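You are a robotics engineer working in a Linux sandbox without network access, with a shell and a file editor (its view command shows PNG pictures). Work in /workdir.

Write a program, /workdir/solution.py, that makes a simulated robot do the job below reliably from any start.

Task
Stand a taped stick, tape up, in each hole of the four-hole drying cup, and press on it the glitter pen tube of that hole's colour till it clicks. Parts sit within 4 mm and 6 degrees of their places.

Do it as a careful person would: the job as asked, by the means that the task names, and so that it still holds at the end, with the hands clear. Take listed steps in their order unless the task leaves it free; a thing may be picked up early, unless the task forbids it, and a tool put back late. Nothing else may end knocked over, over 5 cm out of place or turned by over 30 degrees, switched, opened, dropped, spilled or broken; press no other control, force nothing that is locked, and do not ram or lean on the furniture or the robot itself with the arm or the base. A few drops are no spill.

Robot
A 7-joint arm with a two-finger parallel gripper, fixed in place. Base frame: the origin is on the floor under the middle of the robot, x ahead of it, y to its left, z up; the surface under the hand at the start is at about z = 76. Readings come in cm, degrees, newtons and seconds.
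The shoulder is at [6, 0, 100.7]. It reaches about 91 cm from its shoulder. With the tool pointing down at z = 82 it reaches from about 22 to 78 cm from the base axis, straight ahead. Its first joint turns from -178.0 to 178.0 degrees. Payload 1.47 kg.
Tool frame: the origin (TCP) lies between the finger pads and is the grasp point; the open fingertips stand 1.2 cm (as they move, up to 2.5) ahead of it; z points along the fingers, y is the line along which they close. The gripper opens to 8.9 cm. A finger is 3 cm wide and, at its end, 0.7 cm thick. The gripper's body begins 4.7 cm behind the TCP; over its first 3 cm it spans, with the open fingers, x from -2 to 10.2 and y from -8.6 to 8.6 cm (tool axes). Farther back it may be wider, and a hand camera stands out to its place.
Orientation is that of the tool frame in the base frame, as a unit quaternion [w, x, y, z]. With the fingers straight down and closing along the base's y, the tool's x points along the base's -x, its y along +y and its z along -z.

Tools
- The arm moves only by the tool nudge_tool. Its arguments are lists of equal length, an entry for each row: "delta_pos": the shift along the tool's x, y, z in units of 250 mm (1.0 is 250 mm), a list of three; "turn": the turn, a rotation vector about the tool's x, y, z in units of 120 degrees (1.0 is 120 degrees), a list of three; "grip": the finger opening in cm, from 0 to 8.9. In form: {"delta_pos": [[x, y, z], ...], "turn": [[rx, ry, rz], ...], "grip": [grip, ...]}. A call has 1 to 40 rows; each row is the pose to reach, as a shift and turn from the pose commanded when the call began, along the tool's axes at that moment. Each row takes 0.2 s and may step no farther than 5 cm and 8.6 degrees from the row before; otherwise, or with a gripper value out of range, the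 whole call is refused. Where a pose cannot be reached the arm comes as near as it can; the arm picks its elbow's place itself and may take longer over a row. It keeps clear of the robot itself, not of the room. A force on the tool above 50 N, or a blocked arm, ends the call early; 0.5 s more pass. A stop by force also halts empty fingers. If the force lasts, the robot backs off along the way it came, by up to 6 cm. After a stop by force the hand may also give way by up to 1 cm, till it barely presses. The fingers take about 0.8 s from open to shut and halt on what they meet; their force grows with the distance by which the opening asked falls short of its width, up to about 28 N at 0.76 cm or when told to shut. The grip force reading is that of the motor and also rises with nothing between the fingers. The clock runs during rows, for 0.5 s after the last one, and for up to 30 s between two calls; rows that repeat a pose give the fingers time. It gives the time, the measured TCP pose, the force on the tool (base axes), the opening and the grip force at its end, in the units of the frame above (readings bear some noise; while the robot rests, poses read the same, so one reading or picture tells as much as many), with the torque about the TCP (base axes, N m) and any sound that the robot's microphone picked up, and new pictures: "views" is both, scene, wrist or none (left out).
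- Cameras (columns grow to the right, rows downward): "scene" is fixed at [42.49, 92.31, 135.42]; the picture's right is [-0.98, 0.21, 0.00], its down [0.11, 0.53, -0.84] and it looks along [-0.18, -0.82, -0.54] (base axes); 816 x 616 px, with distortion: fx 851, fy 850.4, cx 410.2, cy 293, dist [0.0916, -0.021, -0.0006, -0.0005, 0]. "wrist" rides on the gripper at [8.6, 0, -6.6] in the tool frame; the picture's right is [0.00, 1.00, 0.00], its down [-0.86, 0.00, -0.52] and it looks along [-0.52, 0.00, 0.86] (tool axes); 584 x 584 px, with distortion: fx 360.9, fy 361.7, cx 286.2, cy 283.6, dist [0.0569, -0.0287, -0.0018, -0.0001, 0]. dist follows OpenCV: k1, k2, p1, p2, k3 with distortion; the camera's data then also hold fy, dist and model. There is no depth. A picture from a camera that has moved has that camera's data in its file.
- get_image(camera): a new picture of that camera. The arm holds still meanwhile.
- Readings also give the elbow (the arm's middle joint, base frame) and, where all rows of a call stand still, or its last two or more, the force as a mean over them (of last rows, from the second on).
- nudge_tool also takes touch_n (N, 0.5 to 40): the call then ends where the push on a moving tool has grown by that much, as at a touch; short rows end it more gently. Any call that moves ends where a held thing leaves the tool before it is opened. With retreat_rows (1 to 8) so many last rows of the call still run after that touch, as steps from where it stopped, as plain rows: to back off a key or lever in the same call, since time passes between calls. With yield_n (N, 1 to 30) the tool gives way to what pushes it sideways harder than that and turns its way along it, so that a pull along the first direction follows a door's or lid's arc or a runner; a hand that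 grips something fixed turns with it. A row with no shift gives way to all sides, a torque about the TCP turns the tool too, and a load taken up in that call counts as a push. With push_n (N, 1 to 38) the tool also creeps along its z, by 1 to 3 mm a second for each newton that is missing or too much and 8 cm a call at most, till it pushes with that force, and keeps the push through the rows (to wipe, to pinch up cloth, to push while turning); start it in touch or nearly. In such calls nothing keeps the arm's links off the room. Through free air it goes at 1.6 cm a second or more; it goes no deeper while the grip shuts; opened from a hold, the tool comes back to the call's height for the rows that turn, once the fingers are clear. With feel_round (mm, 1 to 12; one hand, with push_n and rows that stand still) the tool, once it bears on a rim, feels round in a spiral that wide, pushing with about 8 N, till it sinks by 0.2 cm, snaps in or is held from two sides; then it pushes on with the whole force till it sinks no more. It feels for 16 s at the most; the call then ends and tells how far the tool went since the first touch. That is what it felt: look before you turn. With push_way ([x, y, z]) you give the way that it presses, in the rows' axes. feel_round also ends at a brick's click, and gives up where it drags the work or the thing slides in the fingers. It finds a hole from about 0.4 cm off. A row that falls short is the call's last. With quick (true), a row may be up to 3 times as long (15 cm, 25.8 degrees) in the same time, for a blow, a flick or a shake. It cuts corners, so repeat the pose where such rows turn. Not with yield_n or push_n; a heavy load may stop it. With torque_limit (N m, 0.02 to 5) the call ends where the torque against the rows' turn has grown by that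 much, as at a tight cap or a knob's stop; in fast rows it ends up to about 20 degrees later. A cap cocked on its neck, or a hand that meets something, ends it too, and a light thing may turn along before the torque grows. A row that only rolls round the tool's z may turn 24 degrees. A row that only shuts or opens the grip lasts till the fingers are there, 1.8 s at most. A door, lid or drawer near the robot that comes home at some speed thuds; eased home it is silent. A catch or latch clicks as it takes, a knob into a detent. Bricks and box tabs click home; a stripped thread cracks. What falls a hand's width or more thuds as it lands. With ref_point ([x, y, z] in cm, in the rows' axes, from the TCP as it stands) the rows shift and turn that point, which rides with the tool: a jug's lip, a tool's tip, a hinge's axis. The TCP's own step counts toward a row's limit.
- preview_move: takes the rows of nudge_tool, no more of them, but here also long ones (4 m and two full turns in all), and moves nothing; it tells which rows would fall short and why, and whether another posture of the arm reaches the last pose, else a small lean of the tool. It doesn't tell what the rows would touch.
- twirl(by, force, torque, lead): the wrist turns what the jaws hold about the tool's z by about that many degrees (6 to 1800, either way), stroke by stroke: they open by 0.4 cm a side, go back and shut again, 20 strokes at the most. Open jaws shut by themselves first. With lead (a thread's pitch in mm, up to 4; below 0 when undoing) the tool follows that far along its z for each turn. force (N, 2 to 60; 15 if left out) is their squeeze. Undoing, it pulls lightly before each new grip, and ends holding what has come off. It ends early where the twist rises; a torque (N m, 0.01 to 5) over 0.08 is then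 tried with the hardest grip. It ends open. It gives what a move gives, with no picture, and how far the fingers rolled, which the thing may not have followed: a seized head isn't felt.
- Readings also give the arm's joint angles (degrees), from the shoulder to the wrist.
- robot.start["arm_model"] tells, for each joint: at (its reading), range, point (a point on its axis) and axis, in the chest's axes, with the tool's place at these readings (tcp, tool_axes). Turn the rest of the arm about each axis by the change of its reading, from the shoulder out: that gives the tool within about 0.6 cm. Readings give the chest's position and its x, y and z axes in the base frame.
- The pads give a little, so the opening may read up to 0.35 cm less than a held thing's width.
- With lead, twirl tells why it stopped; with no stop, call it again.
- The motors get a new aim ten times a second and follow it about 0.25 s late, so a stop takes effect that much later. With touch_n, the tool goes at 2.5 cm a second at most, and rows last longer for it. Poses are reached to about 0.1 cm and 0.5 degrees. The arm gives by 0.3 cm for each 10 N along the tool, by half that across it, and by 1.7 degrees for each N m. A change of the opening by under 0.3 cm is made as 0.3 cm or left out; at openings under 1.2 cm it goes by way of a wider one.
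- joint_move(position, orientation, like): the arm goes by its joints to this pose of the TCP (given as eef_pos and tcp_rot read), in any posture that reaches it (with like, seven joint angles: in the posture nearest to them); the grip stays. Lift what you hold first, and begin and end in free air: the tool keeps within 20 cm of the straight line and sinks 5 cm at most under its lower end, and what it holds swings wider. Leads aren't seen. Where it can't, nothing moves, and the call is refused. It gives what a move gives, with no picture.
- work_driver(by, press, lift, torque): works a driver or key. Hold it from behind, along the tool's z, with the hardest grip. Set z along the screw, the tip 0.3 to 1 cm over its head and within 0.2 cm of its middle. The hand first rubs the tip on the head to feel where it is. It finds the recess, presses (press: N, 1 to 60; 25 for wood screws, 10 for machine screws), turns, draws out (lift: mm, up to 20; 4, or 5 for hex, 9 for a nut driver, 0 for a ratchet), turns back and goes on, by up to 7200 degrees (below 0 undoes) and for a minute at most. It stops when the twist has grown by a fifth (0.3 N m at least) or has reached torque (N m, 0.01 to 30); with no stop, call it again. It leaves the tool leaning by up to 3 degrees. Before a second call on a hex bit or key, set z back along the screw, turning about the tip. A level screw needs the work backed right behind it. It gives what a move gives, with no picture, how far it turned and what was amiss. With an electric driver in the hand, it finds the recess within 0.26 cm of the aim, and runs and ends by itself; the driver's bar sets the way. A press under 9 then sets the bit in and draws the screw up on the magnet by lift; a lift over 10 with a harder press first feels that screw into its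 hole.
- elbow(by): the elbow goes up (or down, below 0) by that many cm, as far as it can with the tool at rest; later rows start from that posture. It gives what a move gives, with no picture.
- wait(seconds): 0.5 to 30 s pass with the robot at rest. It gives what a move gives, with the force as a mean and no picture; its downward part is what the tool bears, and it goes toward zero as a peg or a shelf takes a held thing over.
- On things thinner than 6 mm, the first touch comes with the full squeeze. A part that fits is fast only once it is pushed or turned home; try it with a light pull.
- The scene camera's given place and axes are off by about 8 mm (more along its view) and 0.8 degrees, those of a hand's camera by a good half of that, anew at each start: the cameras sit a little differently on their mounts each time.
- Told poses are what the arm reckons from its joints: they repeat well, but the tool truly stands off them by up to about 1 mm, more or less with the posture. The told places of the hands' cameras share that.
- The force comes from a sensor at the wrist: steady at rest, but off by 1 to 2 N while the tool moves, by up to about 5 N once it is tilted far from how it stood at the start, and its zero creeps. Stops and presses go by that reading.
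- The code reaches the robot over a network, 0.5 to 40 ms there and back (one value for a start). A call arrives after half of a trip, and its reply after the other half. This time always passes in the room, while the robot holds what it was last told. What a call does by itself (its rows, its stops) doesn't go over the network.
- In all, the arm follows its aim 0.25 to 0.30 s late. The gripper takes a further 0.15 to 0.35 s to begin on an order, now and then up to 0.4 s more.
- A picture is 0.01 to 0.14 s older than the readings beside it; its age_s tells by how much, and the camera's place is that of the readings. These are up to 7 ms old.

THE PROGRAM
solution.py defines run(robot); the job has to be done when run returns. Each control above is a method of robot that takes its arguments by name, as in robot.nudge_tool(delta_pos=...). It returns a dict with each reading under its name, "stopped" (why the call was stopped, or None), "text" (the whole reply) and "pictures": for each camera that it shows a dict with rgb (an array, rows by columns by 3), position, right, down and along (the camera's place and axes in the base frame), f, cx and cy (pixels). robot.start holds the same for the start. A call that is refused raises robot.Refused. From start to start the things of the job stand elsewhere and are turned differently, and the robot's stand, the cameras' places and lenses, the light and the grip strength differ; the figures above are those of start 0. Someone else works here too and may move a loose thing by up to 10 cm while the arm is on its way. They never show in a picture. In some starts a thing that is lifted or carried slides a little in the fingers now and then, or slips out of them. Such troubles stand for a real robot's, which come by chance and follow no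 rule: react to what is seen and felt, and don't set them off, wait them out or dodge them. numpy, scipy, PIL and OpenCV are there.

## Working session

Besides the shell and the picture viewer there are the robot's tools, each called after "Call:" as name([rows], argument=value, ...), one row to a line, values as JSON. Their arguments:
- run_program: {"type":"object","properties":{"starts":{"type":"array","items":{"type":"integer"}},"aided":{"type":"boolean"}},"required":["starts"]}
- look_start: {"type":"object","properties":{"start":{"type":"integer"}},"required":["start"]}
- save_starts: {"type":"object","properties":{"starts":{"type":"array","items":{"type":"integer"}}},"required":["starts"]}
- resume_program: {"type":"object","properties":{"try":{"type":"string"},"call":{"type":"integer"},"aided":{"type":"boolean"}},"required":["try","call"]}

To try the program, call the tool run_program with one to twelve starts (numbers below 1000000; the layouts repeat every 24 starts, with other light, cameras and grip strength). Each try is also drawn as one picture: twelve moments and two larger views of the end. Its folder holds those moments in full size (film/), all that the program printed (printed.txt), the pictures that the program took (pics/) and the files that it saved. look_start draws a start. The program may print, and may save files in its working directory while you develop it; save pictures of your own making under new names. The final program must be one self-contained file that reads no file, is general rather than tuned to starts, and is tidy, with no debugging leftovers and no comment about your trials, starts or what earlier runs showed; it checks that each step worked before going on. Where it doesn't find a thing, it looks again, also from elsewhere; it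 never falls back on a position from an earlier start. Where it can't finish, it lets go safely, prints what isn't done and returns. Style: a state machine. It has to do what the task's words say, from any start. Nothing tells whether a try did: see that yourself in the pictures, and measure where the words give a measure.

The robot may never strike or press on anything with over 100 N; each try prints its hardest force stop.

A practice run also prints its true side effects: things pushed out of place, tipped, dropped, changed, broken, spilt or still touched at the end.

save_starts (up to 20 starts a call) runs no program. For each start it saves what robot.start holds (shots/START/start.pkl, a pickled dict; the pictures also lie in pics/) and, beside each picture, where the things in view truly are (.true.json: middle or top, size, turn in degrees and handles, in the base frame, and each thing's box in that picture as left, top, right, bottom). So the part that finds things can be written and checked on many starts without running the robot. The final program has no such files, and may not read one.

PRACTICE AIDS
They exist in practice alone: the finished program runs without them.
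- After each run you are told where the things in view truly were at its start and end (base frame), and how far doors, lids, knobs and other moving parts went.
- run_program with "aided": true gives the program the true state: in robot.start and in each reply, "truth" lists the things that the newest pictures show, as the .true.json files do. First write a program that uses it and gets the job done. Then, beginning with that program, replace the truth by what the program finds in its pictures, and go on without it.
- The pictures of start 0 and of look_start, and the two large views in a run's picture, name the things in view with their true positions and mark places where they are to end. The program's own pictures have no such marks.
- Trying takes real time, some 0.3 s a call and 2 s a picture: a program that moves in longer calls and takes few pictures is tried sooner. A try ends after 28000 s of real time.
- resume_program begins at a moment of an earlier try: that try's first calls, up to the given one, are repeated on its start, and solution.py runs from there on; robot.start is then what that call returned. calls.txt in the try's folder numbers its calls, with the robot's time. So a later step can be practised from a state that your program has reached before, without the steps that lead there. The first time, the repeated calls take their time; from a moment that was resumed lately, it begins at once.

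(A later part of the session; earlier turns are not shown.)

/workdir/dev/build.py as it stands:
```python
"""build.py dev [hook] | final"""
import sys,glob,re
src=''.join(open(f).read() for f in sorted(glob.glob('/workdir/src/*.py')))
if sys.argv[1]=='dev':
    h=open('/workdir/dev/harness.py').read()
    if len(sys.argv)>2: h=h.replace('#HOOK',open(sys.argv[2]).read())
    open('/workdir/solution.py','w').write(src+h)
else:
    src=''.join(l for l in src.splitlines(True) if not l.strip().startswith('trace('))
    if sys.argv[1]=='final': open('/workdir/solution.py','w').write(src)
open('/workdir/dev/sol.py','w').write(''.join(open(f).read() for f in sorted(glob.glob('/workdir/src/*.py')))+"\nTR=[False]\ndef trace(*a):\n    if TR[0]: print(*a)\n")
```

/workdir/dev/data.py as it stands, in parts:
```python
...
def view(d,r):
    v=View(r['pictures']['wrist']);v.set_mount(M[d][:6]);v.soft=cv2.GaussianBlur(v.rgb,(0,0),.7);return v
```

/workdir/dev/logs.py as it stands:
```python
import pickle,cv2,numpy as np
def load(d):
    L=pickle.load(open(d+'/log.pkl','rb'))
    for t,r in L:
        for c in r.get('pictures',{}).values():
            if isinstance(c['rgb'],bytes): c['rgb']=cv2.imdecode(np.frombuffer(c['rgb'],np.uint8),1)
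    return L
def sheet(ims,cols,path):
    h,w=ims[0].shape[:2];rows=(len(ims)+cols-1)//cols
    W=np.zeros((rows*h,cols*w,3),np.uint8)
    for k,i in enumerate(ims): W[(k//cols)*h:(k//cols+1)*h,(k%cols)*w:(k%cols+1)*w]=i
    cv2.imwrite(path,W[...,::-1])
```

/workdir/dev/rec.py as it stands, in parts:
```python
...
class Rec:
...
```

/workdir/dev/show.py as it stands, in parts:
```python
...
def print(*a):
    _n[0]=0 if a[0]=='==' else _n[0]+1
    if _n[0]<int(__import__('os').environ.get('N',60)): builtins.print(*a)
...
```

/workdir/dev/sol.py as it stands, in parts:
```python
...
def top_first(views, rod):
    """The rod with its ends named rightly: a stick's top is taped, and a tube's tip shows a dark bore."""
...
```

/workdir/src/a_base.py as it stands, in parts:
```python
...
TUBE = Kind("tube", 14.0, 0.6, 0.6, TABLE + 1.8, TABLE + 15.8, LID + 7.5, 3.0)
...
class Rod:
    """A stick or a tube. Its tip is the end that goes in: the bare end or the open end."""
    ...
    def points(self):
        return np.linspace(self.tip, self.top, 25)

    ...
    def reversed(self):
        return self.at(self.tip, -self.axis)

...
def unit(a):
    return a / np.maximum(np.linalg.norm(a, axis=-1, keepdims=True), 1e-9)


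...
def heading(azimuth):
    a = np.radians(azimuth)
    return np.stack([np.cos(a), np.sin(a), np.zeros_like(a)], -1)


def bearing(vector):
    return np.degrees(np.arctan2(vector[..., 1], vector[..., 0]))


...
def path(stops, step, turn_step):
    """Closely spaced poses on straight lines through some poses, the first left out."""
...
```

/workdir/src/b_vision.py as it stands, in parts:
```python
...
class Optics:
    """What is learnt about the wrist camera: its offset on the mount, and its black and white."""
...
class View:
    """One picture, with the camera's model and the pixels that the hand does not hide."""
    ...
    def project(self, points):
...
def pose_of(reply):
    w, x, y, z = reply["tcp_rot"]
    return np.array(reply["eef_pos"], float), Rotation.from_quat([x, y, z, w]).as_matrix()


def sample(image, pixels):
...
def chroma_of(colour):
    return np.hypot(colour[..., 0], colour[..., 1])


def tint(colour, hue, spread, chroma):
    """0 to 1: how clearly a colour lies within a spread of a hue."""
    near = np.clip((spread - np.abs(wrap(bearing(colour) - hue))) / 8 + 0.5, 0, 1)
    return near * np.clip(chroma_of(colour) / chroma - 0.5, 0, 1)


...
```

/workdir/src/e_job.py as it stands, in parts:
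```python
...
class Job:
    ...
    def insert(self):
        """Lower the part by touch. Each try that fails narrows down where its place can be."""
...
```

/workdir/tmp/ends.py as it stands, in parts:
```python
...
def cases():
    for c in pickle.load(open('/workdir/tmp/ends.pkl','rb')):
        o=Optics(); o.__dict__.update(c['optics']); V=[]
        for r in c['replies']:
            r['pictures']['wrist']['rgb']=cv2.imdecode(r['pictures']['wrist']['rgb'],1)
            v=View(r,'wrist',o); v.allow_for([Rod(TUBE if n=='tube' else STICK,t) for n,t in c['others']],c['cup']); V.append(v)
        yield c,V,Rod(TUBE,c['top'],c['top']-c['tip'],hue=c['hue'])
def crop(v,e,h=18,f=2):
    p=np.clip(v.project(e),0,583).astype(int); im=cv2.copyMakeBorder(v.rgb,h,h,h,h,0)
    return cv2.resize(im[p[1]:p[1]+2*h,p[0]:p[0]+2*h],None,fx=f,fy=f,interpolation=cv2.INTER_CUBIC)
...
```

```bash
cd /workdir && python dev/build.py none && cat tmp/ends.py | head -40; grep -h "in hand" runs/*/out.txt | wc -l; grep "in hand" runs/*/out.txt | cut -c6-90
```

```text
import sys,pickle; sys.path.insert(0,'/workdir/dev')
from rec import *
def cases():
    for c in pickle.load(open('/workdir/tmp/ends.pkl','rb')):
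        o=Optics(); o.__dict__.update(c['optics']); V=[]
        for r in c['replies']:
            r['pictures']['wrist']['rgb']=cv2.imdecode(r['pictures']['wrist']['rgb'],1)
            v=View(r,'wrist',o); v.allow_for([Rod(TUBE if n=='tube' else STICK,t) for n,t in c['others']],c['cup']); V.append(v)
        yield c,V,Rod(TUBE,c['top'],c['top']-c['tip'],hue=c['hue'])
def crop(v,e,h=18,f=2):
    p=np.clip(v.project(e),0,583).astype(int); im=cv2.copyMakeBorder(v.rgb,h,h,h,h,0)
    return cv2.resize(im[p[1]:p[1]+2*h,p[0]:p[0]+2*h],None,fx=f,fy=f,interpolation=cv2.INTER_CUBIC)
if __name__=='__main__':
    rows=[]
    for i,(c,V,rod) in enumerate(cases()):
        r=np.hstack([crop(v,rod.tip) for v in V]+[np.full((72,6,3),255.)]+[crop(v,rod.top) for v in V]+[np.full((72,20,3),0.)])
        r=np.ascontiguousarray(np.clip(r,0,255).astype(np.uint8)); cv2.putText(r,str(i),(2,12),0,.45,(255,255,255),1); rows.append(r)
    while len(rows)%3: rows.append(rows[0]*0)
    n=len(rows)//3
    cv2.imwrite('/workdir/tmp/v.png',np.hstack([np.vstack(rows[j*n:j*n+n]) for j in range(3)])[...,::-1])
361
008_start1/out.txt:        in hand: out -0.04 side 0.06 top 1.26 tilt 0 [81.2, 97.7]
008_start1/out.txt:        in hand: out -0.01 side 0.03 top 1.27 tilt 1 [96.3, 112.8]
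008_start1/out.txt:        in hand: out -0.04 side -0.03 top 1.26 tilt 0 [96.2, 112.7
008_start1/out.txt:        in hand: out -0.07 side 0.12 top 1.22 tilt 0 [88.4, 104.9]
008_start1/out.txt:        in hand: out 0.01 side 0.07 top 1.25 tilt 0 [81.1, 97.6]
008_start1/out.txt:        in hand: out 0.06 side 0.08 top 1.20 tilt 0 [96.2, 112.7]
008_start1/out.txt:        in hand: out 0.07 side 0.08 top 1.28 tilt 0 [96.2, 112.7]
008_start1/out.txt:        in hand: out 0.05 side 0.01 top 1.30 tilt 0 [88.4, 104.9]
008_start1/out.txt:        in hand: out -0.02 side 0.06 top 1.25 tilt 0 [81.1, 97.7]
008_start1/out.txt:        in hand: out -0.02 side 0.00 top 1.21 tilt 0 [96.3, 112.8]
008_start1/out.txt:        in hand: out -0.03 side 0.05 top 1.29 tilt 0 [96.2, 112.7]
008_start1/out.txt:        in hand: out -0.03 side 0.07 top 1.26 tilt 0 [88.3, 104.8]
008_start1/out.txt:        in hand: out -0.01 side 0.06 top 1.26 tilt 1 [81.2, 97.7]
008_start1/out.txt:        in hand: out -0.05 side 0.06 top 1.33 tilt 0 [96.3, 112.8]
008_start1/out.txt:        in hand: out 0.05 side 0.03 top 1.28 tilt 0 [96.3, 112.8]
008_start1/out.txt:        in hand: out -0.06 side 0.07 top 1.31 tilt 0 [88.4, 105.0]
008_start1/out.txt:        in hand: out -0.00 side 0.09 top 1.25 tilt 0 [82.3, 96.3]
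008_start1/out.txt:        in hand: out -0.04 side 0.10 top 1.25 tilt 0 [97.2, 111.2]
008_start1/out.txt:        in hand: out -0.01 side 0.11 top 1.19 tilt 0 [97.1, 111.1]
008_start1/out.txt:        in hand: out -0.04 side 0.10 top 1.21 tilt 0 [95.9, 109.9]
008_start1/out.txt:        in hand: out -0.02 side 0.06 top 1.30 tilt 0 [82.3, 96.3]
008_start1/out.txt:        in hand: out -0.00 side 0.14 top 1.26 tilt 0 [97.2, 111.2]
008_start1/out.txt:        in hand: out 0.00 side 0.07 top 1.22 tilt 0 [97.1, 111.1]
008_start1/out.txt:        in hand: out 0.01 side 0.11 top 1.20 tilt 0 [95.8, 109.9]
008_start1/out.txt:        in hand: out 0.20 side 0.07 top 1.33 tilt 0 [82.4, 96.4]
008_start1/out.txt:        in hand: out 0.22 side 0.04 top 1.20 tilt 0 [97.1, 111.1]
008_start1/out.txt:        in hand: out 0.18 side 0.07 top 1.20 tilt 0 [97.1, 111.1]
008_start1/out.txt:        in hand: out 0.11 side 0.08 top 1.28 tilt 0 [95.8, 109.9]
008_start1/out.txt:        in hand: out 0.05 side 0.05 top 1.26 tilt 0 [82.3, 96.3]
008_start1/out.txt:        in hand: out 0.11 side 0.06 top 1.22 tilt 0 [97.2, 111.2]
008_start1/out.txt:        in hand: out 0.09 side 0.05 top 1.23 tilt 0 [97.1, 111.1]
008_start1/out.txt:        in hand: out 0.07 side 0.04 top 1.18 tilt 0 [95.7, 109.7]
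008_start36/out.txt:        in hand: out 0.02 side 0.07 top 1.26 tilt 0 [81.1, 97.6]
008_start36/out.txt:        in hand: out 0.05 side -0.01 top 1.18 tilt 0 [96.3, 112.8
008_start36/out.txt:        in hand: out 0.01 side -0.00 top 1.15 tilt 0 [96.2, 112.7
008_start36/out.txt:        in hand: out 0.05 side 0.08 top 1.21 tilt 0 [88.5, 105.0]
008_start36/out.txt:        in hand: out -0.13 side 0.00 top 1.32 tilt 0 [81.1, 97.6]
008_start36/out.txt:        in hand: out -0.17 side 0.07 top 1.30 tilt 0 [96.3, 112.8
008_start36/out.txt:        in hand: out -0.14 side 0.09 top 1.30 tilt 0 [96.2, 112.7
008_start36/out.txt:        in hand: out -0.17 side 0.09 top 1.31 tilt 0 [88.3, 104.8
008_start36/out.txt:        in hand: out -0.08 side 0.07 top 1.28 tilt 0 [81.2, 97.7]
008_start36/out.txt:        in hand: out -0.11 side 0.08 top 1.24 tilt 0 [96.3, 112.8
008_start36/out.txt:        in hand: out -0.02 side 0.03 top 1.28 tilt 0 [96.3, 112.8
008_start36/out.txt:        in hand: out -0.06 side 0.00 top 1.29 tilt 0 [88.4, 104.9
008_start36/out.txt:        in hand: out -0.00 side 0.03 top 1.19 tilt 0 [81.0, 97.5]
008_start36/out.txt:        in hand: out 0.05 side -0.02 top 1.25 tilt 0 [96.1, 112.6
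008_start36/out.txt:        in hand: out -0.05 side 0.03 top 1.22 tilt 0 [96.2, 112.7
008_start36/out.txt:        in hand: out 0.03 side 0.04 top 1.15 tilt 0 [88.3, 104.8]
008_start36/out.txt:        in hand: out 0.10 side 0.03 top 1.23 tilt 0 [82.3, 96.3]
008_start36/out.txt:        in hand: out 0.07 side 0.09 top 1.25 tilt 0 [97.3, 111.3]
008_start36/out.txt:        in hand: out 0.07 side -0.01 top 1.29 tilt 0 [97.2, 111.2
008_start36/out.txt:        in hand: out 0.07 side 0.04 top 1.23 tilt 0 [95.7, 109.7]
008_start36/out.txt:        in hand: out 0.12 side -0.04 top 1.17 tilt 0 [82.2, 96.2]
008_start36/out.txt:        in hand: out 0.14 side -0.05 top 1.15 tilt 1 [97.1, 111.1
008_start36/out.txt:        in hand: out 0.10 side -0.07 top 1.15 tilt 1 [97.1, 111.1
008_start36/out.txt:        in hand: out 0.17 side 0.01 top 1.15 tilt 1 [95.8, 109.8]
008_start36/out.txt:        in hand: out 0.06 side -0.01 top 1.26 tilt 0 [82.3, 96.3]
008_start36/out.txt:        in hand: out 0.01 side -0.02 top 1.31 tilt 0 [97.3, 111.3
008_start36/out.txt:        in hand: out 0.03 side 0.03 top 1.32 tilt 0 [97.2, 111.2]
008_start36/out.txt:        in hand: out 0.11 side 0.04 top 1.30 tilt 0 [95.9, 109.9]
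008_start36/out.txt:        in hand: out 0.15 side 0.01 top 1.23 tilt 0 [82.3, 96.3]
008_start36/out.txt:        in hand: out 0.10 side 0.02 top 1.26 tilt 0 [97.2, 111.2]
008_start36/out.txt:        in hand: out 0.10 side -0.04 top 1.24 tilt 0 [97.2, 111.2
008_start36/out.txt:        in hand: out 0.14 side 0.01 top 1.21 tilt 0 [95.8, 109.9]
008_start37/out.txt:        in hand: out -0.11 side -0.15 top 1.22 tilt 0 [81.0, 97.5
008_start37/out.txt:        in hand: out -0.13 side -0.12 top 1.23 tilt 0 [96.2, 112.
008_start37/out.txt:        in hand: out -0.08 side -0.11 top 1.20 tilt 0 [96.2, 112.
008_start37/out.txt:        in hand: out -0.12 side -0.09 top 1.18 tilt 0 [88.4, 104.
008_start37/out.txt:        in hand: out 0.01 side -0.17 top 1.32 tilt 0 [81.1, 97.6]
008_start37/out.txt:        in hand: out -0.02 side -0.12 top 1.33 tilt 0 [96.2, 112.
008_start37/out.txt:        in hand: out -0.05 side -0.11 top 1.31 tilt 0 [96.1, 112.
008_start37/out.txt:        in hand: out -0.04 side -0.10 top 1.29 tilt 0 [88.4, 104.
008_start37/out.txt:        in hand: out -0.05 side -0.18 top 1.30 tilt 0 [81.1, 97.6
008_start37/out.txt:        in hand: out -0.03 side -0.10 top 1.30 tilt 0 [96.3, 112.
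008_start37/out.txt:        in hand: out -0.02 side -0.14 top 1.27 tilt 0 [96.2, 112.
008_start37/out.txt:        in hand: out -0.07 side -0.16 top 1.29 tilt 0 [88.4, 104.
008_start37/out.txt:        in hand: out 0.01 side -0.11 top 1.31 tilt 0 [81.2, 97.7]
008_start37/out.txt:        in hand: out 0.00 side -0.15 top 1.37 tilt 0 [96.3, 112.8
008_start37/out.txt:        in hand: out 0.00 side -0.08 top 1.31 tilt 0 [96.3, 112.8
008_start37/out.txt:        in hand: out 0.06 side -0.08 top 1.28 tilt 0 [88.4, 104.9
008_start37/out.txt:        in hand: out 0.06 side -0.08 top 1.21 tilt 0 [82.3, 96.3]
008_start37/out.txt:        in hand: out 0.07 side -0.16 top 1.23 tilt 0 [97.2, 111.2
008_start37/out.txt:        in hand: out 0.02 side -0.13 top 1.20 tilt 0 [97.2, 111.2
008_start37/out.txt:        in hand: out 0.05 side -0.07 top 1.29 tilt 0 [95.8, 109.9
008_start37/out.txt:        in hand: out 0.12 side -0.12 top 1.33 tilt 0 [82.4, 96.4]
008_start37/out.txt:        in hand: out 0.05 side -0.11 top 1.32 tilt 0 [97.2, 111.2
008_start37/out.txt:        in hand: out 0.02 side -0.16 top 1.32 tilt 0 [97.2, 111.2
008_start37/out.txt:        in hand: out 0.04 side -0.14 top 1.27 tilt 0 [95.8, 109.8
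008_start37/out.txt:        in hand: out 0.19 side -0.10 top 1.27 tilt 0 [82.4, 96.4]
008_start37/out.txt:        in hand: out 0.12 side -0.15 top 1.20 tilt 0 [97.2, 111.2
008_start37/out.txt:        in hand: out 0.17 side -0.06 top 1.21 tilt 0 [97.2, 111.2
008_start37/out.txt:        in hand: out 0.16 side -0.06 top 1.20 tilt 0 [95.9, 109.9
008_start37/out.txt:        in hand: out 0.15 side -0.09 top 1.21 tilt 0 [82.3, 96.3]
008_start37/out.txt:        in hand: out 0.08 side -0.15 top 1.21 tilt 0 [97.2, 111.2
008_start37/out.txt:        in hand: out 0.10 side -0.06 top 1.28 tilt 0 [97.2, 111.2
008_start37/out.txt:        in hand: out 0.12 side -0.14 top 1.29 tilt 0 [95.9, 109.9
008_start38/out.txt:        in hand: out -0.08 side 0.01 top 1.27 tilt 0 [81.2, 97.7]
008_start38/out.txt:        in hand: out -0.08 side -0.02 top 1.25 tilt 0 [96.4, 112.
008_start38/out.txt:        in hand: out -0.09 side 0.03 top 1.29 tilt 0 [96.4, 112.9
008_start38/out.txt:        in hand: out -0.14 side -0.04 top 1.32 tilt 0 [88.4, 104.
008_start38/out.txt:        in hand: out 0.00 side 0.03 top 1.28 tilt 0 [81.1, 97.6]
008_start38/out.txt:        in hand: out 0.01 side 0.03 top 1.27 tilt 0 [96.1, 112.6]
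008_start38/out.txt:        in hand: out -0.00 side -0.07 top 1.26 tilt 0 [96.2, 112.
008_start38/out.txt:        in hand: out 0.00 side -0.06 top 1.22 tilt 0 [88.4, 104.9
008_start38/out.txt:        in hand: out 0.10 side -0.06 top 1.23 tilt 0 [81.2, 97.7]
008_start38/out.txt:        in hand: out 0.10 side -0.03 top 1.27 tilt 0 [96.3, 112.8
008_start38/out.txt:        in hand: out 0.05 side -0.02 top 1.25 tilt 0 [96.3, 112.8
008_start38/out.txt:        in hand: out 0.11 side -0.00 top 1.29 tilt 0 [88.4, 104.9
008_start38/out.txt:        in hand: out -0.01 side -0.06 top 1.30 tilt 0 [81.2, 97.7
008_start38/out.txt:        in hand: out -0.01 side -0.03 top 1.37 tilt 0 [96.3, 112.
008_start38/out.txt:        in hand: out -0.04 side -0.04 top 1.37 tilt 0 [96.3, 112.
008_start38/out.txt:        in hand: out 0.07 side -0.01 top 1.28 tilt 0 [88.3, 104.8
008_start38/out.txt:        in hand: out 0.08 side -0.05 top 1.23 tilt 0 [82.3, 96.3]
008_start38/out.txt:        in hand: out 4.13 side -10.91 top -18.20 tilt 0 [77.8, 91
008_start38/out.txt:        in hand: out -0.02 side 0.00 top 1.23 tilt 0 [82.3, 96.3]
008_start38/out.txt:        in hand: out -0.00 side -0.02 top 1.20 tilt 0 [97.1, 111.
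008_start38/out.txt:        in hand: out -0.11 side 0.00 top 1.20 tilt 0 [97.1, 111.1
008_start38/out.txt:        in hand: out -0.02 side 0.03 top 1.18 tilt 0 [95.8, 109.8
008_start38/out.txt:        in hand: out -0.04 side -0.06 top 1.21 tilt 0 [82.3, 96.3
008_start38/out.txt:        in hand: out -0.07 side -0.03 top 1.15 tilt 0 [97.1, 111.
008_start38/out.txt:        in hand: out -0.03 side -0.04 top 1.18 tilt 0 [97.1, 111.
008_start38/out.txt:        in hand: out -0.04 side 0.00 top 1.17 tilt 0 [95.9, 109.9
008_start38/out.txt:        in hand: out 0.01 side 0.06 top 1.19 tilt 0 [82.3, 96.3]
008_start38/out.txt:        in hand: out -0.01 side 0.05 top 1.19 tilt 0 [97.1, 111.1
008_start38/out.txt:        in hand: out 0.01 side -0.00 top 1.19 tilt 0 [97.1, 111.1
008_start38/out.txt:        in hand: out -0.05 side -0.04 top 1.20 tilt 0 [95.8, 109.
008_start39/out.txt:        in hand: out -0.01 side 0.06 top 1.18 tilt 0 [81.1, 97.6]
008_start39/out.txt:        in hand: out -0.01 side 0.02 top 1.24 tilt 0 [96.2, 112.7
008_start39/out.txt:        in hand: out -0.01 side -0.00 top 1.19 tilt 0 [96.2, 112.
008_start39/out.txt:        in hand: out 0.02 side 0.03 top 1.24 tilt 0 [88.4, 104.9]
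008_start39/out.txt:        in hand: out 0.03 side 0.07 top 1.30 tilt 0 [81.2, 97.7]
008_start39/out.txt:        in hand: out 0.07 side 0.06 top 1.24 tilt 0 [96.2, 112.7]
008_start39/out.txt:        in hand: out 0.05 side 0.06 top 1.16 tilt 0 [96.2, 112.7]
008_start39/out.txt:        in hand: out 0.07 side 0.04 top 1.13 tilt 0 [88.4, 104.9]
008_start39/out.txt:        in hand: out -0.13 side 0.06 top 1.27 tilt 0 [81.1, 97.6]
008_start39/out.txt:        in hand: out -0.09 side 0.02 top 1.24 tilt 0 [96.3, 112.8
008_start39/out.txt:        in hand: out -0.11 side 0.02 top 1.20 tilt 0 [96.2, 112.7
008_start39/out.txt:        in hand: out -0.01 side 0.05 top 1.24 tilt 0 [88.4, 104.9
008_start39/out.txt:        in hand: out 0.02 side 0.03 top 1.18 tilt 0 [81.1, 97.6]
008_start39/out.txt:        in hand: out -0.08 side 0.03 top 1.29 tilt 0 [96.3, 112.8
008_start39/out.txt:        in hand: out -0.03 side 0.03 top 1.21 tilt 0 [96.2, 112.7
008_start39/out.txt:        in hand: out -0.07 side -0.02 top 1.25 tilt 0 [88.4, 104.
008_start39/out.txt:        in hand: out -0.04 side 0.02 top 1.24 tilt 0 [82.3, 96.3]
008_start39/out.txt:        in hand: out -0.08 side 0.04 top 1.25 tilt 0 [97.2, 111.2
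008_start39/out.txt:        in hand: out -0.04 side -0.00 top 1.29 tilt 0 [97.2, 111.
008_start39/out.txt:        in hand: out -0.03 side 0.09 top 1.29 tilt 0 [95.9, 109.9
008_start39/out.txt:        in hand: out 0.00 side 0.06 top 1.24 tilt 0 [82.3, 96.3]
008_start39/out.txt:        in hand: out 0.03 side 0.05 top 1.22 tilt 0 [97.2, 111.2]
008_start39/out.txt:        in hand: out -0.00 side 0.06 top 1.19 tilt 0 [97.2, 111.2
008_start39/out.txt:        in hand: out 0.07 side 0.05 top 1.23 tilt 0 [95.9, 109.9]
008_start39/out.txt:        in hand: out -0.03 side 0.05 top 1.23 tilt 0 [82.3, 96.3]
008_start39/out.txt:        in hand: out 0.07 side 0.11 top 1.23 tilt 0 [97.1, 111.2]
008_start39/out.txt:        in hand: out 0.07 side 0.01 top 1.16 tilt 0 [97.1, 111.1]
008_start39/out.txt:        in hand: out -0.00 side 0.01 top 1.19 tilt 0 [95.8, 109.8
008_start39/out.txt:        in hand: out 0.05 side -0.00 top 1.34 tilt 0 [82.4, 96.4]
008_start39/out.txt:        in hand: out -0.02 side 0.05 top 1.23 tilt 0 [97.2, 111.2
008_start39/out.txt:        in hand: out 0.04 side 0.07 top 1.33 tilt 0 [97.2, 111.2]
008_start39/out.txt:        in hand: out 0.01 side 0.02 top 1.28 tilt 0 [95.8, 109.8]
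008_start40/out.txt:        in hand: out 0.01 side -0.00 top 1.30 tilt 0 [81.1, 97.6]
008_start40/out.txt:        in hand: out 0.00 side 0.02 top 1.22 tilt 0 [96.3, 112.8]
008_start40/out.txt:        in hand: out -0.10 side 0.03 top 1.26 tilt 0 [96.3, 112.8
< truncated lines 183-202 >
...ide 0.03 top 1.21 tilt 0 [97.1, 111.1
008_start40/out.txt:        in hand: out -0.03 side -0.01 top 1.29 tilt 0 [95.7, 109.
008_start40/out.txt:        in hand: out 0.02 side -0.02 top 1.20 tilt 0 [82.4, 96.4]
008_start40/out.txt:        in hand: out 0.04 side -0.03 top 1.21 tilt 0 [97.2, 111.2
008_start40/out.txt:        in hand: out 0.06 side -0.01 top 1.18 tilt 0 [97.2, 111.2
008_start40/out.txt:        in hand: out 0.07 side -0.06 top 1.25 tilt 0 [96.0, 110.0
008_start40/out.txt:        in hand: out 0.06 side -0.01 top 1.28 tilt 1 [82.3, 96.3]
008_start40/out.txt:        in hand: out -0.15 side 0.05 top -17.83 tilt 0 [78.1, 92.
008_start42/out.txt:        in hand: out -0.02 side -0.09 top 1.23 tilt 0 [81.2, 97.7
008_start42/out.txt:        in hand: out -0.00 side -0.07 top 1.22 tilt 0 [96.3, 112.
008_start42/out.txt:        in hand: out -0.01 side -0.06 top 1.27 tilt 0 [96.2, 112.
008_start42/out.txt:        in hand: out -0.00 side -0.07 top 1.25 tilt 0 [88.3, 104.
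008_start42/out.txt:        in hand: out -0.11 side -0.03 top 1.17 tilt 0 [81.1, 97.6
008_start42/out.txt:        in hand: out -0.04 side -0.06 top 1.17 tilt 0 [96.3, 112.
008_start42/out.txt:        in hand: out -0.10 side -0.02 top 1.22 tilt 0 [96.1, 112.
008_start42/out.txt:        in hand: out -0.04 side -0.06 top 1.19 tilt 0 [88.4, 104.
008_start42/out.txt:        in hand: out 0.01 side 0.04 top 1.14 tilt 0 [81.1, 97.6]
008_start42/out.txt:        in hand: out -0.05 side -0.06 top 1.18 tilt 0 [96.2, 112.
008_start42/out.txt:        in hand: out 0.00 side -0.05 top 1.22 tilt 0 [96.2, 112.7
008_start42/out.txt:        in hand: out 0.03 side -0.03 top 1.16 tilt 0 [88.4, 104.9
008_start42/out.txt:        in hand: out 0.07 side -0.06 top 1.26 tilt 0 [81.1, 97.6]
008_start42/out.txt:        in hand: out 0.10 side -0.06 top 1.21 tilt 0 [96.3, 112.8
008_start42/out.txt:        in hand: out 0.05 side -0.03 top 1.26 tilt 0 [96.2, 112.7
008_start42/out.txt:        in hand: out 0.10 side -0.03 top 1.19 tilt 0 [88.4, 104.9
008_start42/out.txt:        in hand: out 0.03 side -0.02 top 1.23 tilt 0 [82.3, 96.3]
008_start42/out.txt:        in hand: out 0.04 side -0.00 top 1.26 tilt 0 [97.3, 111.3
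008_start42/out.txt:        in hand: out 0.04 side 0.00 top 1.25 tilt 0 [97.2, 111.2]
008_start42/out.txt:        in hand: out -0.00 side -0.01 top 1.24 tilt 0 [95.8, 109.
008_start42/out.txt:        in hand: out 0.00 side 0.00 top 1.09 tilt 0 [82.4, 96.4]
008_start42/out.txt:        in hand: out 0.01 side 0.01 top 1.05 tilt 0 [97.2, 111.2]
008_start42/out.txt:        in hand: out -0.01 side -0.06 top 1.04 tilt 0 [97.2, 111.
008_start42/out.txt:        in hand: out -0.03 side -0.05 top 1.10 tilt 0 [96.1, 110.
008_start42/out.txt:        in hand: out -0.07 side -0.01 top 1.12 tilt 0 [82.3, 96.3
008_start42/out.txt:        in hand: out 0.00 side -0.04 top 1.16 tilt 0 [97.2, 111.3
008_start42/out.txt:        in hand: out -0.01 side 0.02 top 1.17 tilt 0 [97.2, 111.2
008_start42/out.txt:        in hand: out -0.04 side -0.01 top 1.16 tilt 0 [95.9, 109.
008_start42/out.txt:        in hand: out 0.05 side -0.05 top 1.26 tilt 0 [82.3, 96.4]
008_start42/out.txt:        in hand: out 0.03 side -0.04 top 1.23 tilt 0 [97.3, 111.3
008_start42/out.txt:        in hand: out 0.04 side -0.07 top 1.24 tilt 0 [97.2, 111.2
008_start42/out.txt:        in hand: out 0.04 side -0.00 top 1.24 tilt 0 [95.9, 109.9
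008_start43/out.txt:        in hand: out 0.03 side -0.02 top 1.26 tilt 0 [81.1, 97.6]
008_start43/out.txt:        in hand: out 0.04 side -0.09 top 1.25 tilt 0 [96.2, 112.7
008_start43/out.txt:        in hand: out 0.01 side -0.07 top 1.26 tilt 0 [96.2, 112.7
008_start43/out.txt:        in hand: out 0.08 side -0.09 top 1.23 tilt 0 [88.4, 104.9
008_start43/out.txt:        in hand: out 0.01 side -0.02 top 1.24 tilt 0 [81.1, 97.6]
008_start43/out.txt:        in hand: out 0.02 side -0.11 top 1.19 tilt 0 [96.2, 112.7
008_start43/out.txt:        in hand: out 0.05 side -0.07 top 1.25 tilt 0 [96.2, 112.7
008_start43/out.txt:        in hand: out 0.00 side -0.09 top 1.24 tilt 0 [88.3, 104.8
008_start43/out.txt:        in hand: out 0.02 side -0.12 top 1.27 tilt 0 [81.1, 97.6]
008_start43/out.txt:        in hand: out 0.03 side -0.00 top 1.28 tilt 0 [96.2, 112.7
008_start43/out.txt:        in hand: out 0.09 side 0.02 top 1.26 tilt 0 [96.2, 112.7]
008_start43/out.txt:        in hand: out 0.03 side -0.03 top 1.25 tilt 0 [88.4, 104.9
008_start43/out.txt:        in hand: out 0.02 side -0.07 top 1.24 tilt 0 [81.2, 97.7]
008_start43/out.txt:        in hand: out 0.05 side -0.03 top 1.31 tilt 0 [96.2, 112.7
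008_start43/out.txt:        in hand: out 0.06 side -0.08 top 1.26 tilt 0 [96.3, 112.8
008_start43/out.txt:        in hand: out 0.05 side -0.04 top 1.25 tilt 0 [88.4, 104.9
008_start43/out.txt:        in hand: out 0.02 side -0.05 top 1.12 tilt 1 [82.3, 96.3]
008_start43/out.txt:        in hand: out 0.05 side -0.08 top 1.10 tilt 0 [97.1, 111.1
008_start43/out.txt:        in hand: out 0.06 side 0.01 top 1.14 tilt 0 [97.2, 111.2]
008_start43/out.txt:        in hand: out 0.04 side -0.03 top 1.15 tilt 0 [96.0, 110.0
008_start43/out.txt:        in hand: out -0.05 side -0.10 top 1.33 tilt 0 [82.4, 96.4
008_start43/out.txt:        in hand: out -0.08 side -0.09 top 1.26 tilt 0 [97.2, 111.
008_start43/out.txt:        in hand: out -0.09 side -0.09 top 1.27 tilt 0 [97.2, 111.
008_start43/out.txt:        in hand: out -0.01 side -0.05 top 1.27 tilt 0 [95.8, 109.
008_start43/out.txt:        in hand: out -0.05 side -0.01 top 1.26 tilt 1 [82.3, 96.3
008_start43/out.txt:        in hand: out -0.02 side -0.08 top 1.22 tilt 0 [97.1, 111.
008_start43/out.txt:        in hand: out -0.07 side -0.04 top 1.27 tilt 0 [97.2, 111.
008_start43/out.txt:        in hand: out 0.03 side -0.06 top 1.26 tilt 0 [95.8, 109.8
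008_start43/out.txt:        in hand: out 0.04 side -0.08 top 1.12 tilt 1 [82.3, 96.3]
008_start43/out.txt:        in hand: out 0.14 side -0.07 top 1.13 tilt 0 [97.1, 111.1
008_start43/out.txt:        in hand: out 0.06 side -0.01 top 1.15 tilt 0 [97.1, 111.1
008_start43/out.txt:        in hand: out 0.06 side -0.01 top 1.12 tilt 0 [95.8, 109.9
008_start45/out.txt:        in hand: out -0.05 side 0.09 top 1.24 tilt 0 [81.2, 97.7]
008_start45/out.txt:        in hand: out -0.06 side 0.03 top 1.27 tilt 0 [96.3, 112.8
008_start45/out.txt:        in hand: out -0.03 side 0.13 top 1.23 tilt 0 [96.3, 112.8
008_start45/out.txt:        in hand: out -0.02 side 0.02 top 1.24 tilt 0 [88.5, 105.0
008_start45/out.txt:        in hand: out -0.00 side 0.11 top 1.27 tilt 0 [81.1, 97.6]
008_start45/out.txt:        in hand: out -0.07 side 0.07 top 1.30 tilt 0 [96.2, 112.7
008_start45/out.txt:        in hand: out 0.02 side 0.10 top 1.21 tilt 0 [96.3, 112.8]
008_start45/out.txt:        in hand: out -0.04 side 0.10 top 1.23 tilt 0 [88.5, 105.0
008_start45/out.txt:        in hand: out 0.03 side 0.05 top 1.25 tilt 0 [81.1, 97.6]
008_start45/out.txt:        in hand: out 0.08 side 0.10 top 1.23 tilt 0 [96.3, 112.8]
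008_start45/out.txt:        in hand: out -0.02 side 0.09 top 1.29 tilt 0 [96.2, 112.7
008_start45/out.txt:        in hand: out 0.07 side 0.11 top 1.20 tilt 0 [88.4, 104.9]
008_start45/out.txt:        in hand: out 0.04 side 0.09 top 1.20 tilt 0 [81.2, 97.7]
008_start45/out.txt:        in hand: out -0.02 side 0.03 top 1.15 tilt 0 [96.3, 112.8
008_start45/out.txt:        in hand: out 0.06 side 0.08 top 1.21 tilt 0 [96.2, 112.7]
008_start45/out.txt:        in hand: out 0.01 side 0.03 top 1.26 tilt 0 [88.5, 105.0]
008_start45/out.txt:        in hand: out 0.06 side 0.01 top 1.22 tilt 0 [82.3, 96.3]
008_start45/out.txt:        in hand: out 0.09 side 0.00 top 1.25 tilt 0 [97.2, 111.2]
008_start45/out.txt:        in hand: out 0.01 side 0.07 top 1.22 tilt 0 [97.2, 111.2]
008_start45/out.txt:        in hand: out 0.05 side 0.09 top 1.27 tilt 0 [95.9, 109.9]
008_start45/out.txt:        in hand: out 0.11 side 0.01 top 1.21 tilt 0 [82.2, 96.2]
008_start45/out.txt:        in hand: out 0.04 side 0.12 top 1.18 tilt 0 [97.1, 111.1]
008_start45/out.txt:        in hand: out 0.12 side 0.07 top 1.23 tilt 0 [97.1, 111.1]
008_start45/out.txt:        in hand: out 0.03 side 0.10 top 1.19 tilt 0 [95.8, 109.8]
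008_start45/out.txt:        in hand: out 0.14 side 0.01 top 1.20 tilt 0 [82.3, 96.3]
008_start45/out.txt:        in hand: out 0.08 side 0.11 top 1.19 tilt 0 [97.2, 111.2]
008_start45/out.txt:        in hand: out 0.17 side 0.08 top 1.28 tilt 0 [97.2, 111.2]
008_start45/out.txt:        in hand: out 0.13 side 0.05 top 1.26 tilt 0 [95.8, 109.8]
008_start45/out.txt:        in hand: out 0.06 side 0.08 top 1.29 tilt 0 [82.4, 96.4]
008_start45/out.txt:        in hand: out 0.03 side 0.12 top 1.27 tilt 0 [97.2, 111.2]
008_start45/out.txt:        in hand: out 0.05 side 0.06 top 1.28 tilt 0 [97.2, 111.2]
008_start45/out.txt:        in hand: out -0.01 side 0.10 top 1.25 tilt 0 [95.8, 109.8
008_start46/out.txt:        in hand: out 0.07 side 0.01 top 1.24 tilt 0 [81.1, 97.6]
008_start46/out.txt:        in hand: out 0.04 side 0.04 top 1.18 tilt 0 [96.3, 112.8]
008_start46/out.txt:        in hand: out 0.04 side 0.03 top 1.24 tilt 0 [96.1, 112.6]
008_start46/out.txt:        in hand: out 0.03 side -0.04 top 1.19 tilt 0 [88.5, 105.0
008_start46/out.txt:        in hand: out -0.07 side -0.02 top 1.24 tilt 0 [81.2, 97.7
008_start46/out.txt:        in hand: out -0.12 side -0.04 top 1.26 tilt 0 [96.3, 112.
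008_start46/out.txt:        in hand: out -0.10 side -0.06 top 1.25 tilt 0 [96.2, 112.
008_start46/out.txt:        in hand: out -0.11 side -0.10 top 1.23 tilt 0 [88.4, 104.
008_start46/out.txt:        in hand: out -0.03 side -0.06 top 1.23 tilt 0 [81.1, 97.6
008_start46/out.txt:        in hand: out 0.02 side -0.00 top 1.18 tilt 0 [96.3, 112.8
008_start46/out.txt:        in hand: out -0.02 side 0.03 top 1.15 tilt 0 [96.2, 112.7
008_start46/out.txt:        in hand: out -0.02 side -0.04 top 1.14 tilt 0 [88.5, 105.
008_start46/out.txt:        in hand: out -0.08 side 0.00 top 1.25 tilt 0 [81.1, 97.6]
008_start46/out.txt:        in hand: out -0.19 side 0.01 top 1.34 tilt 0 [96.2, 112.7
008_start46/out.txt:        in hand: out -0.13 side -0.01 top 1.29 tilt 0 [96.2, 112.
008_start46/out.txt:        in hand: out -0.08 side -0.02 top 1.26 tilt 0 [88.3, 104.
008_start46/out.txt:        in hand: out 0.00 side 0.01 top 1.22 tilt 0 [82.3, 96.3]
008_start46/out.txt:        in hand: out -0.05 side 0.02 top 1.23 tilt 0 [97.2, 111.2
008_start46/out.txt:        in hand: out -0.07 side -0.02 top 1.21 tilt 0 [97.1, 111.
008_start46/out.txt:        in hand: out -0.06 side -0.01 top 1.23 tilt 0 [95.9, 109.
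008_start46/out.txt:        in hand: out -0.02 side -0.02 top 1.06 tilt 0 [82.2, 96.2
008_start46/out.txt:        in hand: out -0.03 side -0.03 top 1.13 tilt 0 [97.2, 111.
008_start46/out.txt:        in hand: out -0.04 side -0.01 top 1.06 tilt 0 [97.1, 111.
008_start46/out.txt:        in hand: out -0.00 side -0.02 top 1.06 tilt 0 [96.0, 110.
008_start46/out.txt:        in hand: out 0.03 side 0.01 top 1.08 tilt 0 [82.2, 96.2]
008_start46/out.txt:        in hand: out 0.06 side -0.05 top 1.07 tilt 0 [97.1, 111.1
008_start46/out.txt:        in hand: out -0.02 side -0.06 top 1.02 tilt 0 [97.1, 111.
008_start46/out.txt:        in hand: out 0.06 side -0.05 top 1.01 tilt 0 [96.0, 110.0
008_start46/out.txt:        in hand: out 0.04 side 0.02 top 1.15 tilt 0 [82.3, 96.3]
008_start46/out.txt:        in hand: out -0.03 side 0.03 top 1.23 tilt 0 [97.3, 111.3
008_start46/out.txt:        in hand: out 0.03 side 0.01 top 1.22 tilt 0 [97.3, 111.3]
008_start46/out.txt:        in hand: out -0.01 side -0.01 top 1.15 tilt 0 [95.9, 109.
008_start47/out.txt:        in hand: out -0.00 side 0.08 top 1.24 tilt 0 [81.2, 97.7]
008_start47/out.txt:        in hand: out -0.02 side 0.07 top 1.31 tilt 0 [96.2, 112.7
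008_start47/out.txt:        in hand: out -0.06 side 0.00 top 1.30 tilt 0 [96.2, 112.7
008_start47/out.txt:        in hand: out 0.03 side 0.02 top 1.25 tilt 0 [88.4, 104.9]
008_start47/out.txt:        in hand: out 0.04 side -0.00 top 1.35 tilt 0 [81.1, 97.6]
008_start47/out.txt:        in hand: out -0.01 side 0.04 top 1.30 tilt 0 [96.2, 112.7
008_start47/out.txt:        in hand: out -0.00 side 0.06 top 1.37 tilt 0 [96.2, 112.7
008_start47/out.txt:        in hand: out -0.00 side 0.03 top 1.25 tilt 0 [88.3, 104.8
008_start47/out.txt:        in hand: out 0.05 side 0.02 top 1.31 tilt 0 [81.1, 97.6]
008_start47/out.txt:        in hand: out 0.00 side 0.03 top 1.30 tilt 0 [96.3, 112.8]
008_start47/out.txt:        in hand: out 0.02 side 0.09 top 1.34 tilt 0 [96.2, 112.7]
008_start47/out.txt:        in hand: out 0.11 side 0.08 top 1.27 tilt 0 [88.4, 104.9]
008_start47/out.txt:        in hand: out 0.00 side 0.01 top 1.31 tilt 0 [81.1, 97.6]
008_start47/out.txt:        in hand: out -0.03 side 0.03 top 1.29 tilt 0 [96.2, 112.7
008_start47/out.txt:        in hand: out -0.01 side 0.06 top 1.28 tilt 0 [96.3, 112.8
008_start47/out.txt:        in hand: out -0.01 side 0.07 top 1.28 tilt 0 [88.4, 104.9
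008_start47/out.txt:        in hand: out 0.10 side 0.07 top 1.22 tilt 0 [82.3, 96.4]
008_start47/out.txt:        in hand: out 0.04 side -0.04 top 1.25 tilt 0 [97.2, 111.2
008_start47/out.txt:        in hand: out 0.02 side 0.08 top 1.25 tilt 0 [97.2, 111.2]
008_start47/out.txt:        in hand: out 0.06 side -0.01 top 1.32 tilt 0 [95.8, 109.9
008_start47/out.txt:        in hand: out 0.03 side -0.02 top 1.25 tilt 0 [82.3, 96.3]
008_start47/out.txt:        in hand: out -0.04 side 0.06 top 1.24 tilt 0 [97.2, 111.2
008_start47/out.txt:        in hand: out 0.02 side 0.01 top 1.30 tilt 0 [97.2, 111.2]
008_start47/out.txt:        in hand: out 0.02 side 0.04 top 1.22 tilt 0 [95.8, 109.8]
008_start47/out.txt:        in hand: out 0.11 side 0.00 top 1.32 tilt 0 [82.4, 96.4]
008_start47/out.txt:        in hand: out 0.18 side 0.03 top 1.30 tilt 0 [97.2, 111.2]
008_start47/out.txt:        in hand: out 0.11 side -0.04 top 1.35 tilt 0 [97.2, 111.2
008_start47/out.txt:        in hand: out 0.15 side 0.08 top 1.33 tilt 0 [95.8, 109.8]
008_start47/out.txt:        in hand: out 0.13 side 0.01 top 1.26 tilt 0 [82.4, 96.4]
008_start47/out.txt:        in hand: out 0.12 side 0.01 top 1.25 tilt 0 [97.2, 111.2]
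008_start47/out.txt:        in hand: out 0.06 side 0.01 top 1.22 tilt 0 [97.1, 111.1]
008_start47/out.txt:        in hand: out 0.07 side 0.03 top 1.25 tilt 0 [95.9, 109.9]
030_start44/out.txt:526 in hand False 0.00
030_start52/out.txt:238 in hand False -0.30
030_start52/out.txt:271 in hand True 0.11
030_start54/out.txt:234 in hand False 0.42
030_start55/out.txt:268 in hand True 0.03
030_start57/out.txt:236 in hand True 0.09
031_start16/out.txt:202 in hand -0.19 -0.08
031_start16/out.txt:234 in hand 0.07 0.01
031_start58/out.txt:210 in hand 0.93 0.00
031_start59/out.txt:401 in hand 0.64 0.12
031_start59/out.txt:519 in hand 0.63 -0.15
031_start60/out.txt:253 in hand -0.94 -0.12
031_start60/out.txt:283 in hand 0.68 -0.03
```

```bash
cd /workdir && cat > tmp/inhand.py <<'E'
import sys,pickle; sys.path.insert(0,'/workdir/dev')
from rec import *
out=[]
for d in sorted(glob.glob('/workdir/runs/0[123]*/out.txt')):
    ls=[l.split() for l in open(d) if l[:1].isdigit()]
    if not any(l[1]=='bore' for l in ls): continue
    try: R=Rec(d[:-8])
    except Exception as e: print(d,e); continue
    last=None
    for k,(n,r) in enumerate(R.L):
        if 'wrist' in r['pictures'] and 1.0<r['width']<1.4 and 'truth' in r:
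            p,rot=pose_of(r)
            T=[t for t in r['truth'] if t['name'][0]=='g' and np.linalg.norm(t['centre']-p)<8 and (t['tilt']<4 or t['tilt']>176)]
            if not T: continue
            lean=np.degrees(np.arccos(-rot[2,2]))
            if lean<28: continue
            key=(T[0]['name'],round(lean/5),T[0]['tilt']>90)
            if key==last: continue
            last=key
            v=View(r,'wrist',R.optics); rod=Rod(TUBE,np.add(T[0]['centre'],[0,0,7])); rod.hue=bearing(np.median(sample(v.colour,v.project(rod.points()[-3:])),0))
            face=unit(v.pos-rod.top)@rod.axis
            if face<.15: continue
            rr={a:r[a] for a in('eef_pos','tcp_rot','width')}; rr['pictures']={'wrist':r['pictures']['wrist']}
            out.append(dict(name=d[14:26].strip('/')+':%d'%k,up=T[0]['tilt']>90,reply=rr,optics=R.optics.__dict__,top=rod.top,hue=rod.hue,face=face,lean=lean))
pickle.dump(out,open('/workdir/tmp/inhand.pkl','wb')); print(len(out),sum(c['up'] for c in out))
E
time python tmp/inhand.py 2>&1 | tail -5
```

```text
18 4
real	0m44.001s
user	0m44.969s
sys	0m1.857s
```

```bash
cd /workdir && cat > tmp/inhand2.py <<'E'
import sys,pickle; sys.path.insert(0,'/workdir/dev'); sys.path.insert(0,'/workdir/tmp')
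from rec import *
from ends import crop
def bs(view, rod, mode):
    t=tint(view.colour, rod.hue, 25, 4)
    c=chroma_of(view.colour)
    strength = {0:c*t, 1:view.colour[...,2], 2:np.sqrt(np.maximum(c*t*view.colour[...,2],0)),3:(c+view.colour[...,2])/2*t}[mode].astype(np.float32)
    side = unit(np.cross(rod.axis, rod.tip - view.pos))
    ring = heading(np.arange(-33.75, 326, 22.5))[:, :2] @ np.array([side, np.cross(side, rod.axis)])
    shifts = np.array(list(product(np.linspace(-0.35, 0.35, 29), np.linspace(-0.2, 0.2, 17))))
    centres = rod.tip + shifts @ np.array([rod.axis, side])
    rim, bore = (sample(strength, view.project(centres[:, None] + radius * ring)) for radius in (0.5, 0.17))
    sides = (rim - bore).reshape(-1, 4, 4).mean(2)
    return ((0.8 * sides.min(1) + 0.2 * sides.mean(1)) / (rim.mean(1) + 10)).max()
if __name__=='__main__':
  tiles=[]
  for c in pickle.load(open('/workdir/tmp/inhand.pkl','rb')):
    o=Optics(); o.__dict__.update(c['optics']); v=View(c['reply'],'wrist',o)
    rod=Rod(TUBE,c['top'],hue=c['hue']).reversed()
    s=[bs(v,rod,m) for m in range(4)]
    print(c['name'],'UP' if c['up'] else '  ','%.2f %d'%(c['face'],c['lean']),np.round(s,2))
    t=np.ascontiguousarray(np.clip(crop(v,rod.tip,45,2),0,255).astype(np.uint8)); cv2.putText(t,'%s %.2f'%('U' if c['up'] else '',s[0]),(2,14),0,.5,(255,255,255),1); tiles.append(t)
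  while len(tiles)%6: tiles.append(tiles[0]*0)
  cv2.imwrite('/workdir/tmp/v.png',np.vstack([np.hstack(tiles[i:i+6]) for i in range(0,len(tiles),6)])[...,::-1])
E
python tmp/inhand2.py
```

```text
014_start10:259    0.67 90 [0.11 0.52 0.11 0.11]
014_start8/o:615    0.63 89 [ 0.08 -0.03  0.09  0.09]
015_start11:255    0.63 89 [-0.03  0.15 -0.1  -0.1 ]
015_start13:462    0.83 75 [-0.38 -0.43 -0.36 -0.37]
015_start14:386 UP 0.20 90 [0.09 0.4  0.21 0.25]
016_start12:196    0.63 90 [0.11 0.01 0.1  0.1 ]
016_start14:237    0.63 90 [ 0.01  0.15 -0.16 -0.16]
016_start9/o:441    0.62 90 [-0.3   0.2  -0.4  -0.39]
022_start79:380    0.64 90 [-0.5   0.16 -0.51 -0.47]
022_start79:460    0.96 34 [-0.    0.02 -0.01  0.  ]
027_start109:240 UP 0.65 90 [0.49 0.59 0.58 0.59]
030_start52:275    0.64 89 [-0.25  0.07 -0.32 -0.33]
030_start54:238 UP 0.28 89 [0.43 0.54 0.5  0.47]
030_start55:271    0.63 90 [-0.33  0.12 -0.48 -0.47]
030_start57:240    0.34 90 [0.11 0.25 0.11 0.11]
031_start59:406 UP 0.64 90 [0.53 0.61 0.56 0.55]
031_start59:522    0.62 90 [ 0.14 -0.01  0.02 -0.03]
031_start60:287    0.69 89 [-0.    0.15 -0.12 -0.14]
```

View /workdir/tmp/v.png

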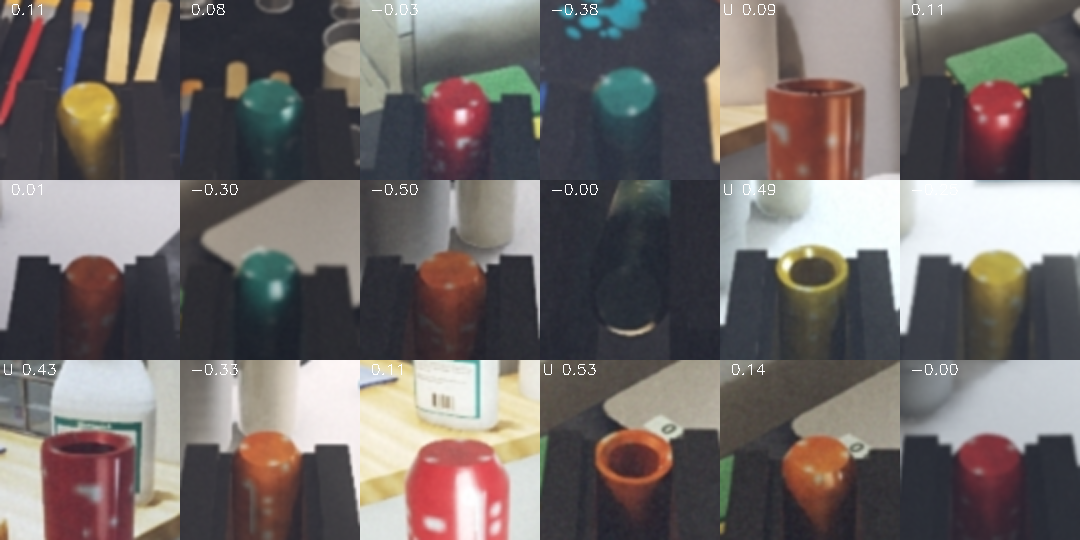

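```bash
cd /workdir && cat > tmp/ends6.py <<'E'
import sys; sys.path.insert(0,'/workdir/tmp')
from ends import *
from inhand2 import bs
import sol
lab={19:-1,28:-1,38:-1,44:-1,30:0,36:0,37:0}
C=list(cases())
for mode in (0,2,3):
    sol.bore_score=lambda v,r:bs(v,r,mode)
    bad=[]
    for i,(c,V,rod) in enumerate(C):
        if not lab.get(i,1): continue
        if lab.get(i,1)<0: rod=rod.reversed()
        if top_first(V,rod.reversed()).axis@rod.axis<0: bad.append(i)
    print(mode,'wrong',bad,len(C))
E
python tmp/ends6.py
```

```text
0 wrong [20, 21, 22, 23, 28] 45
2 wrong [28] 45
3 wrong [28] 45
```

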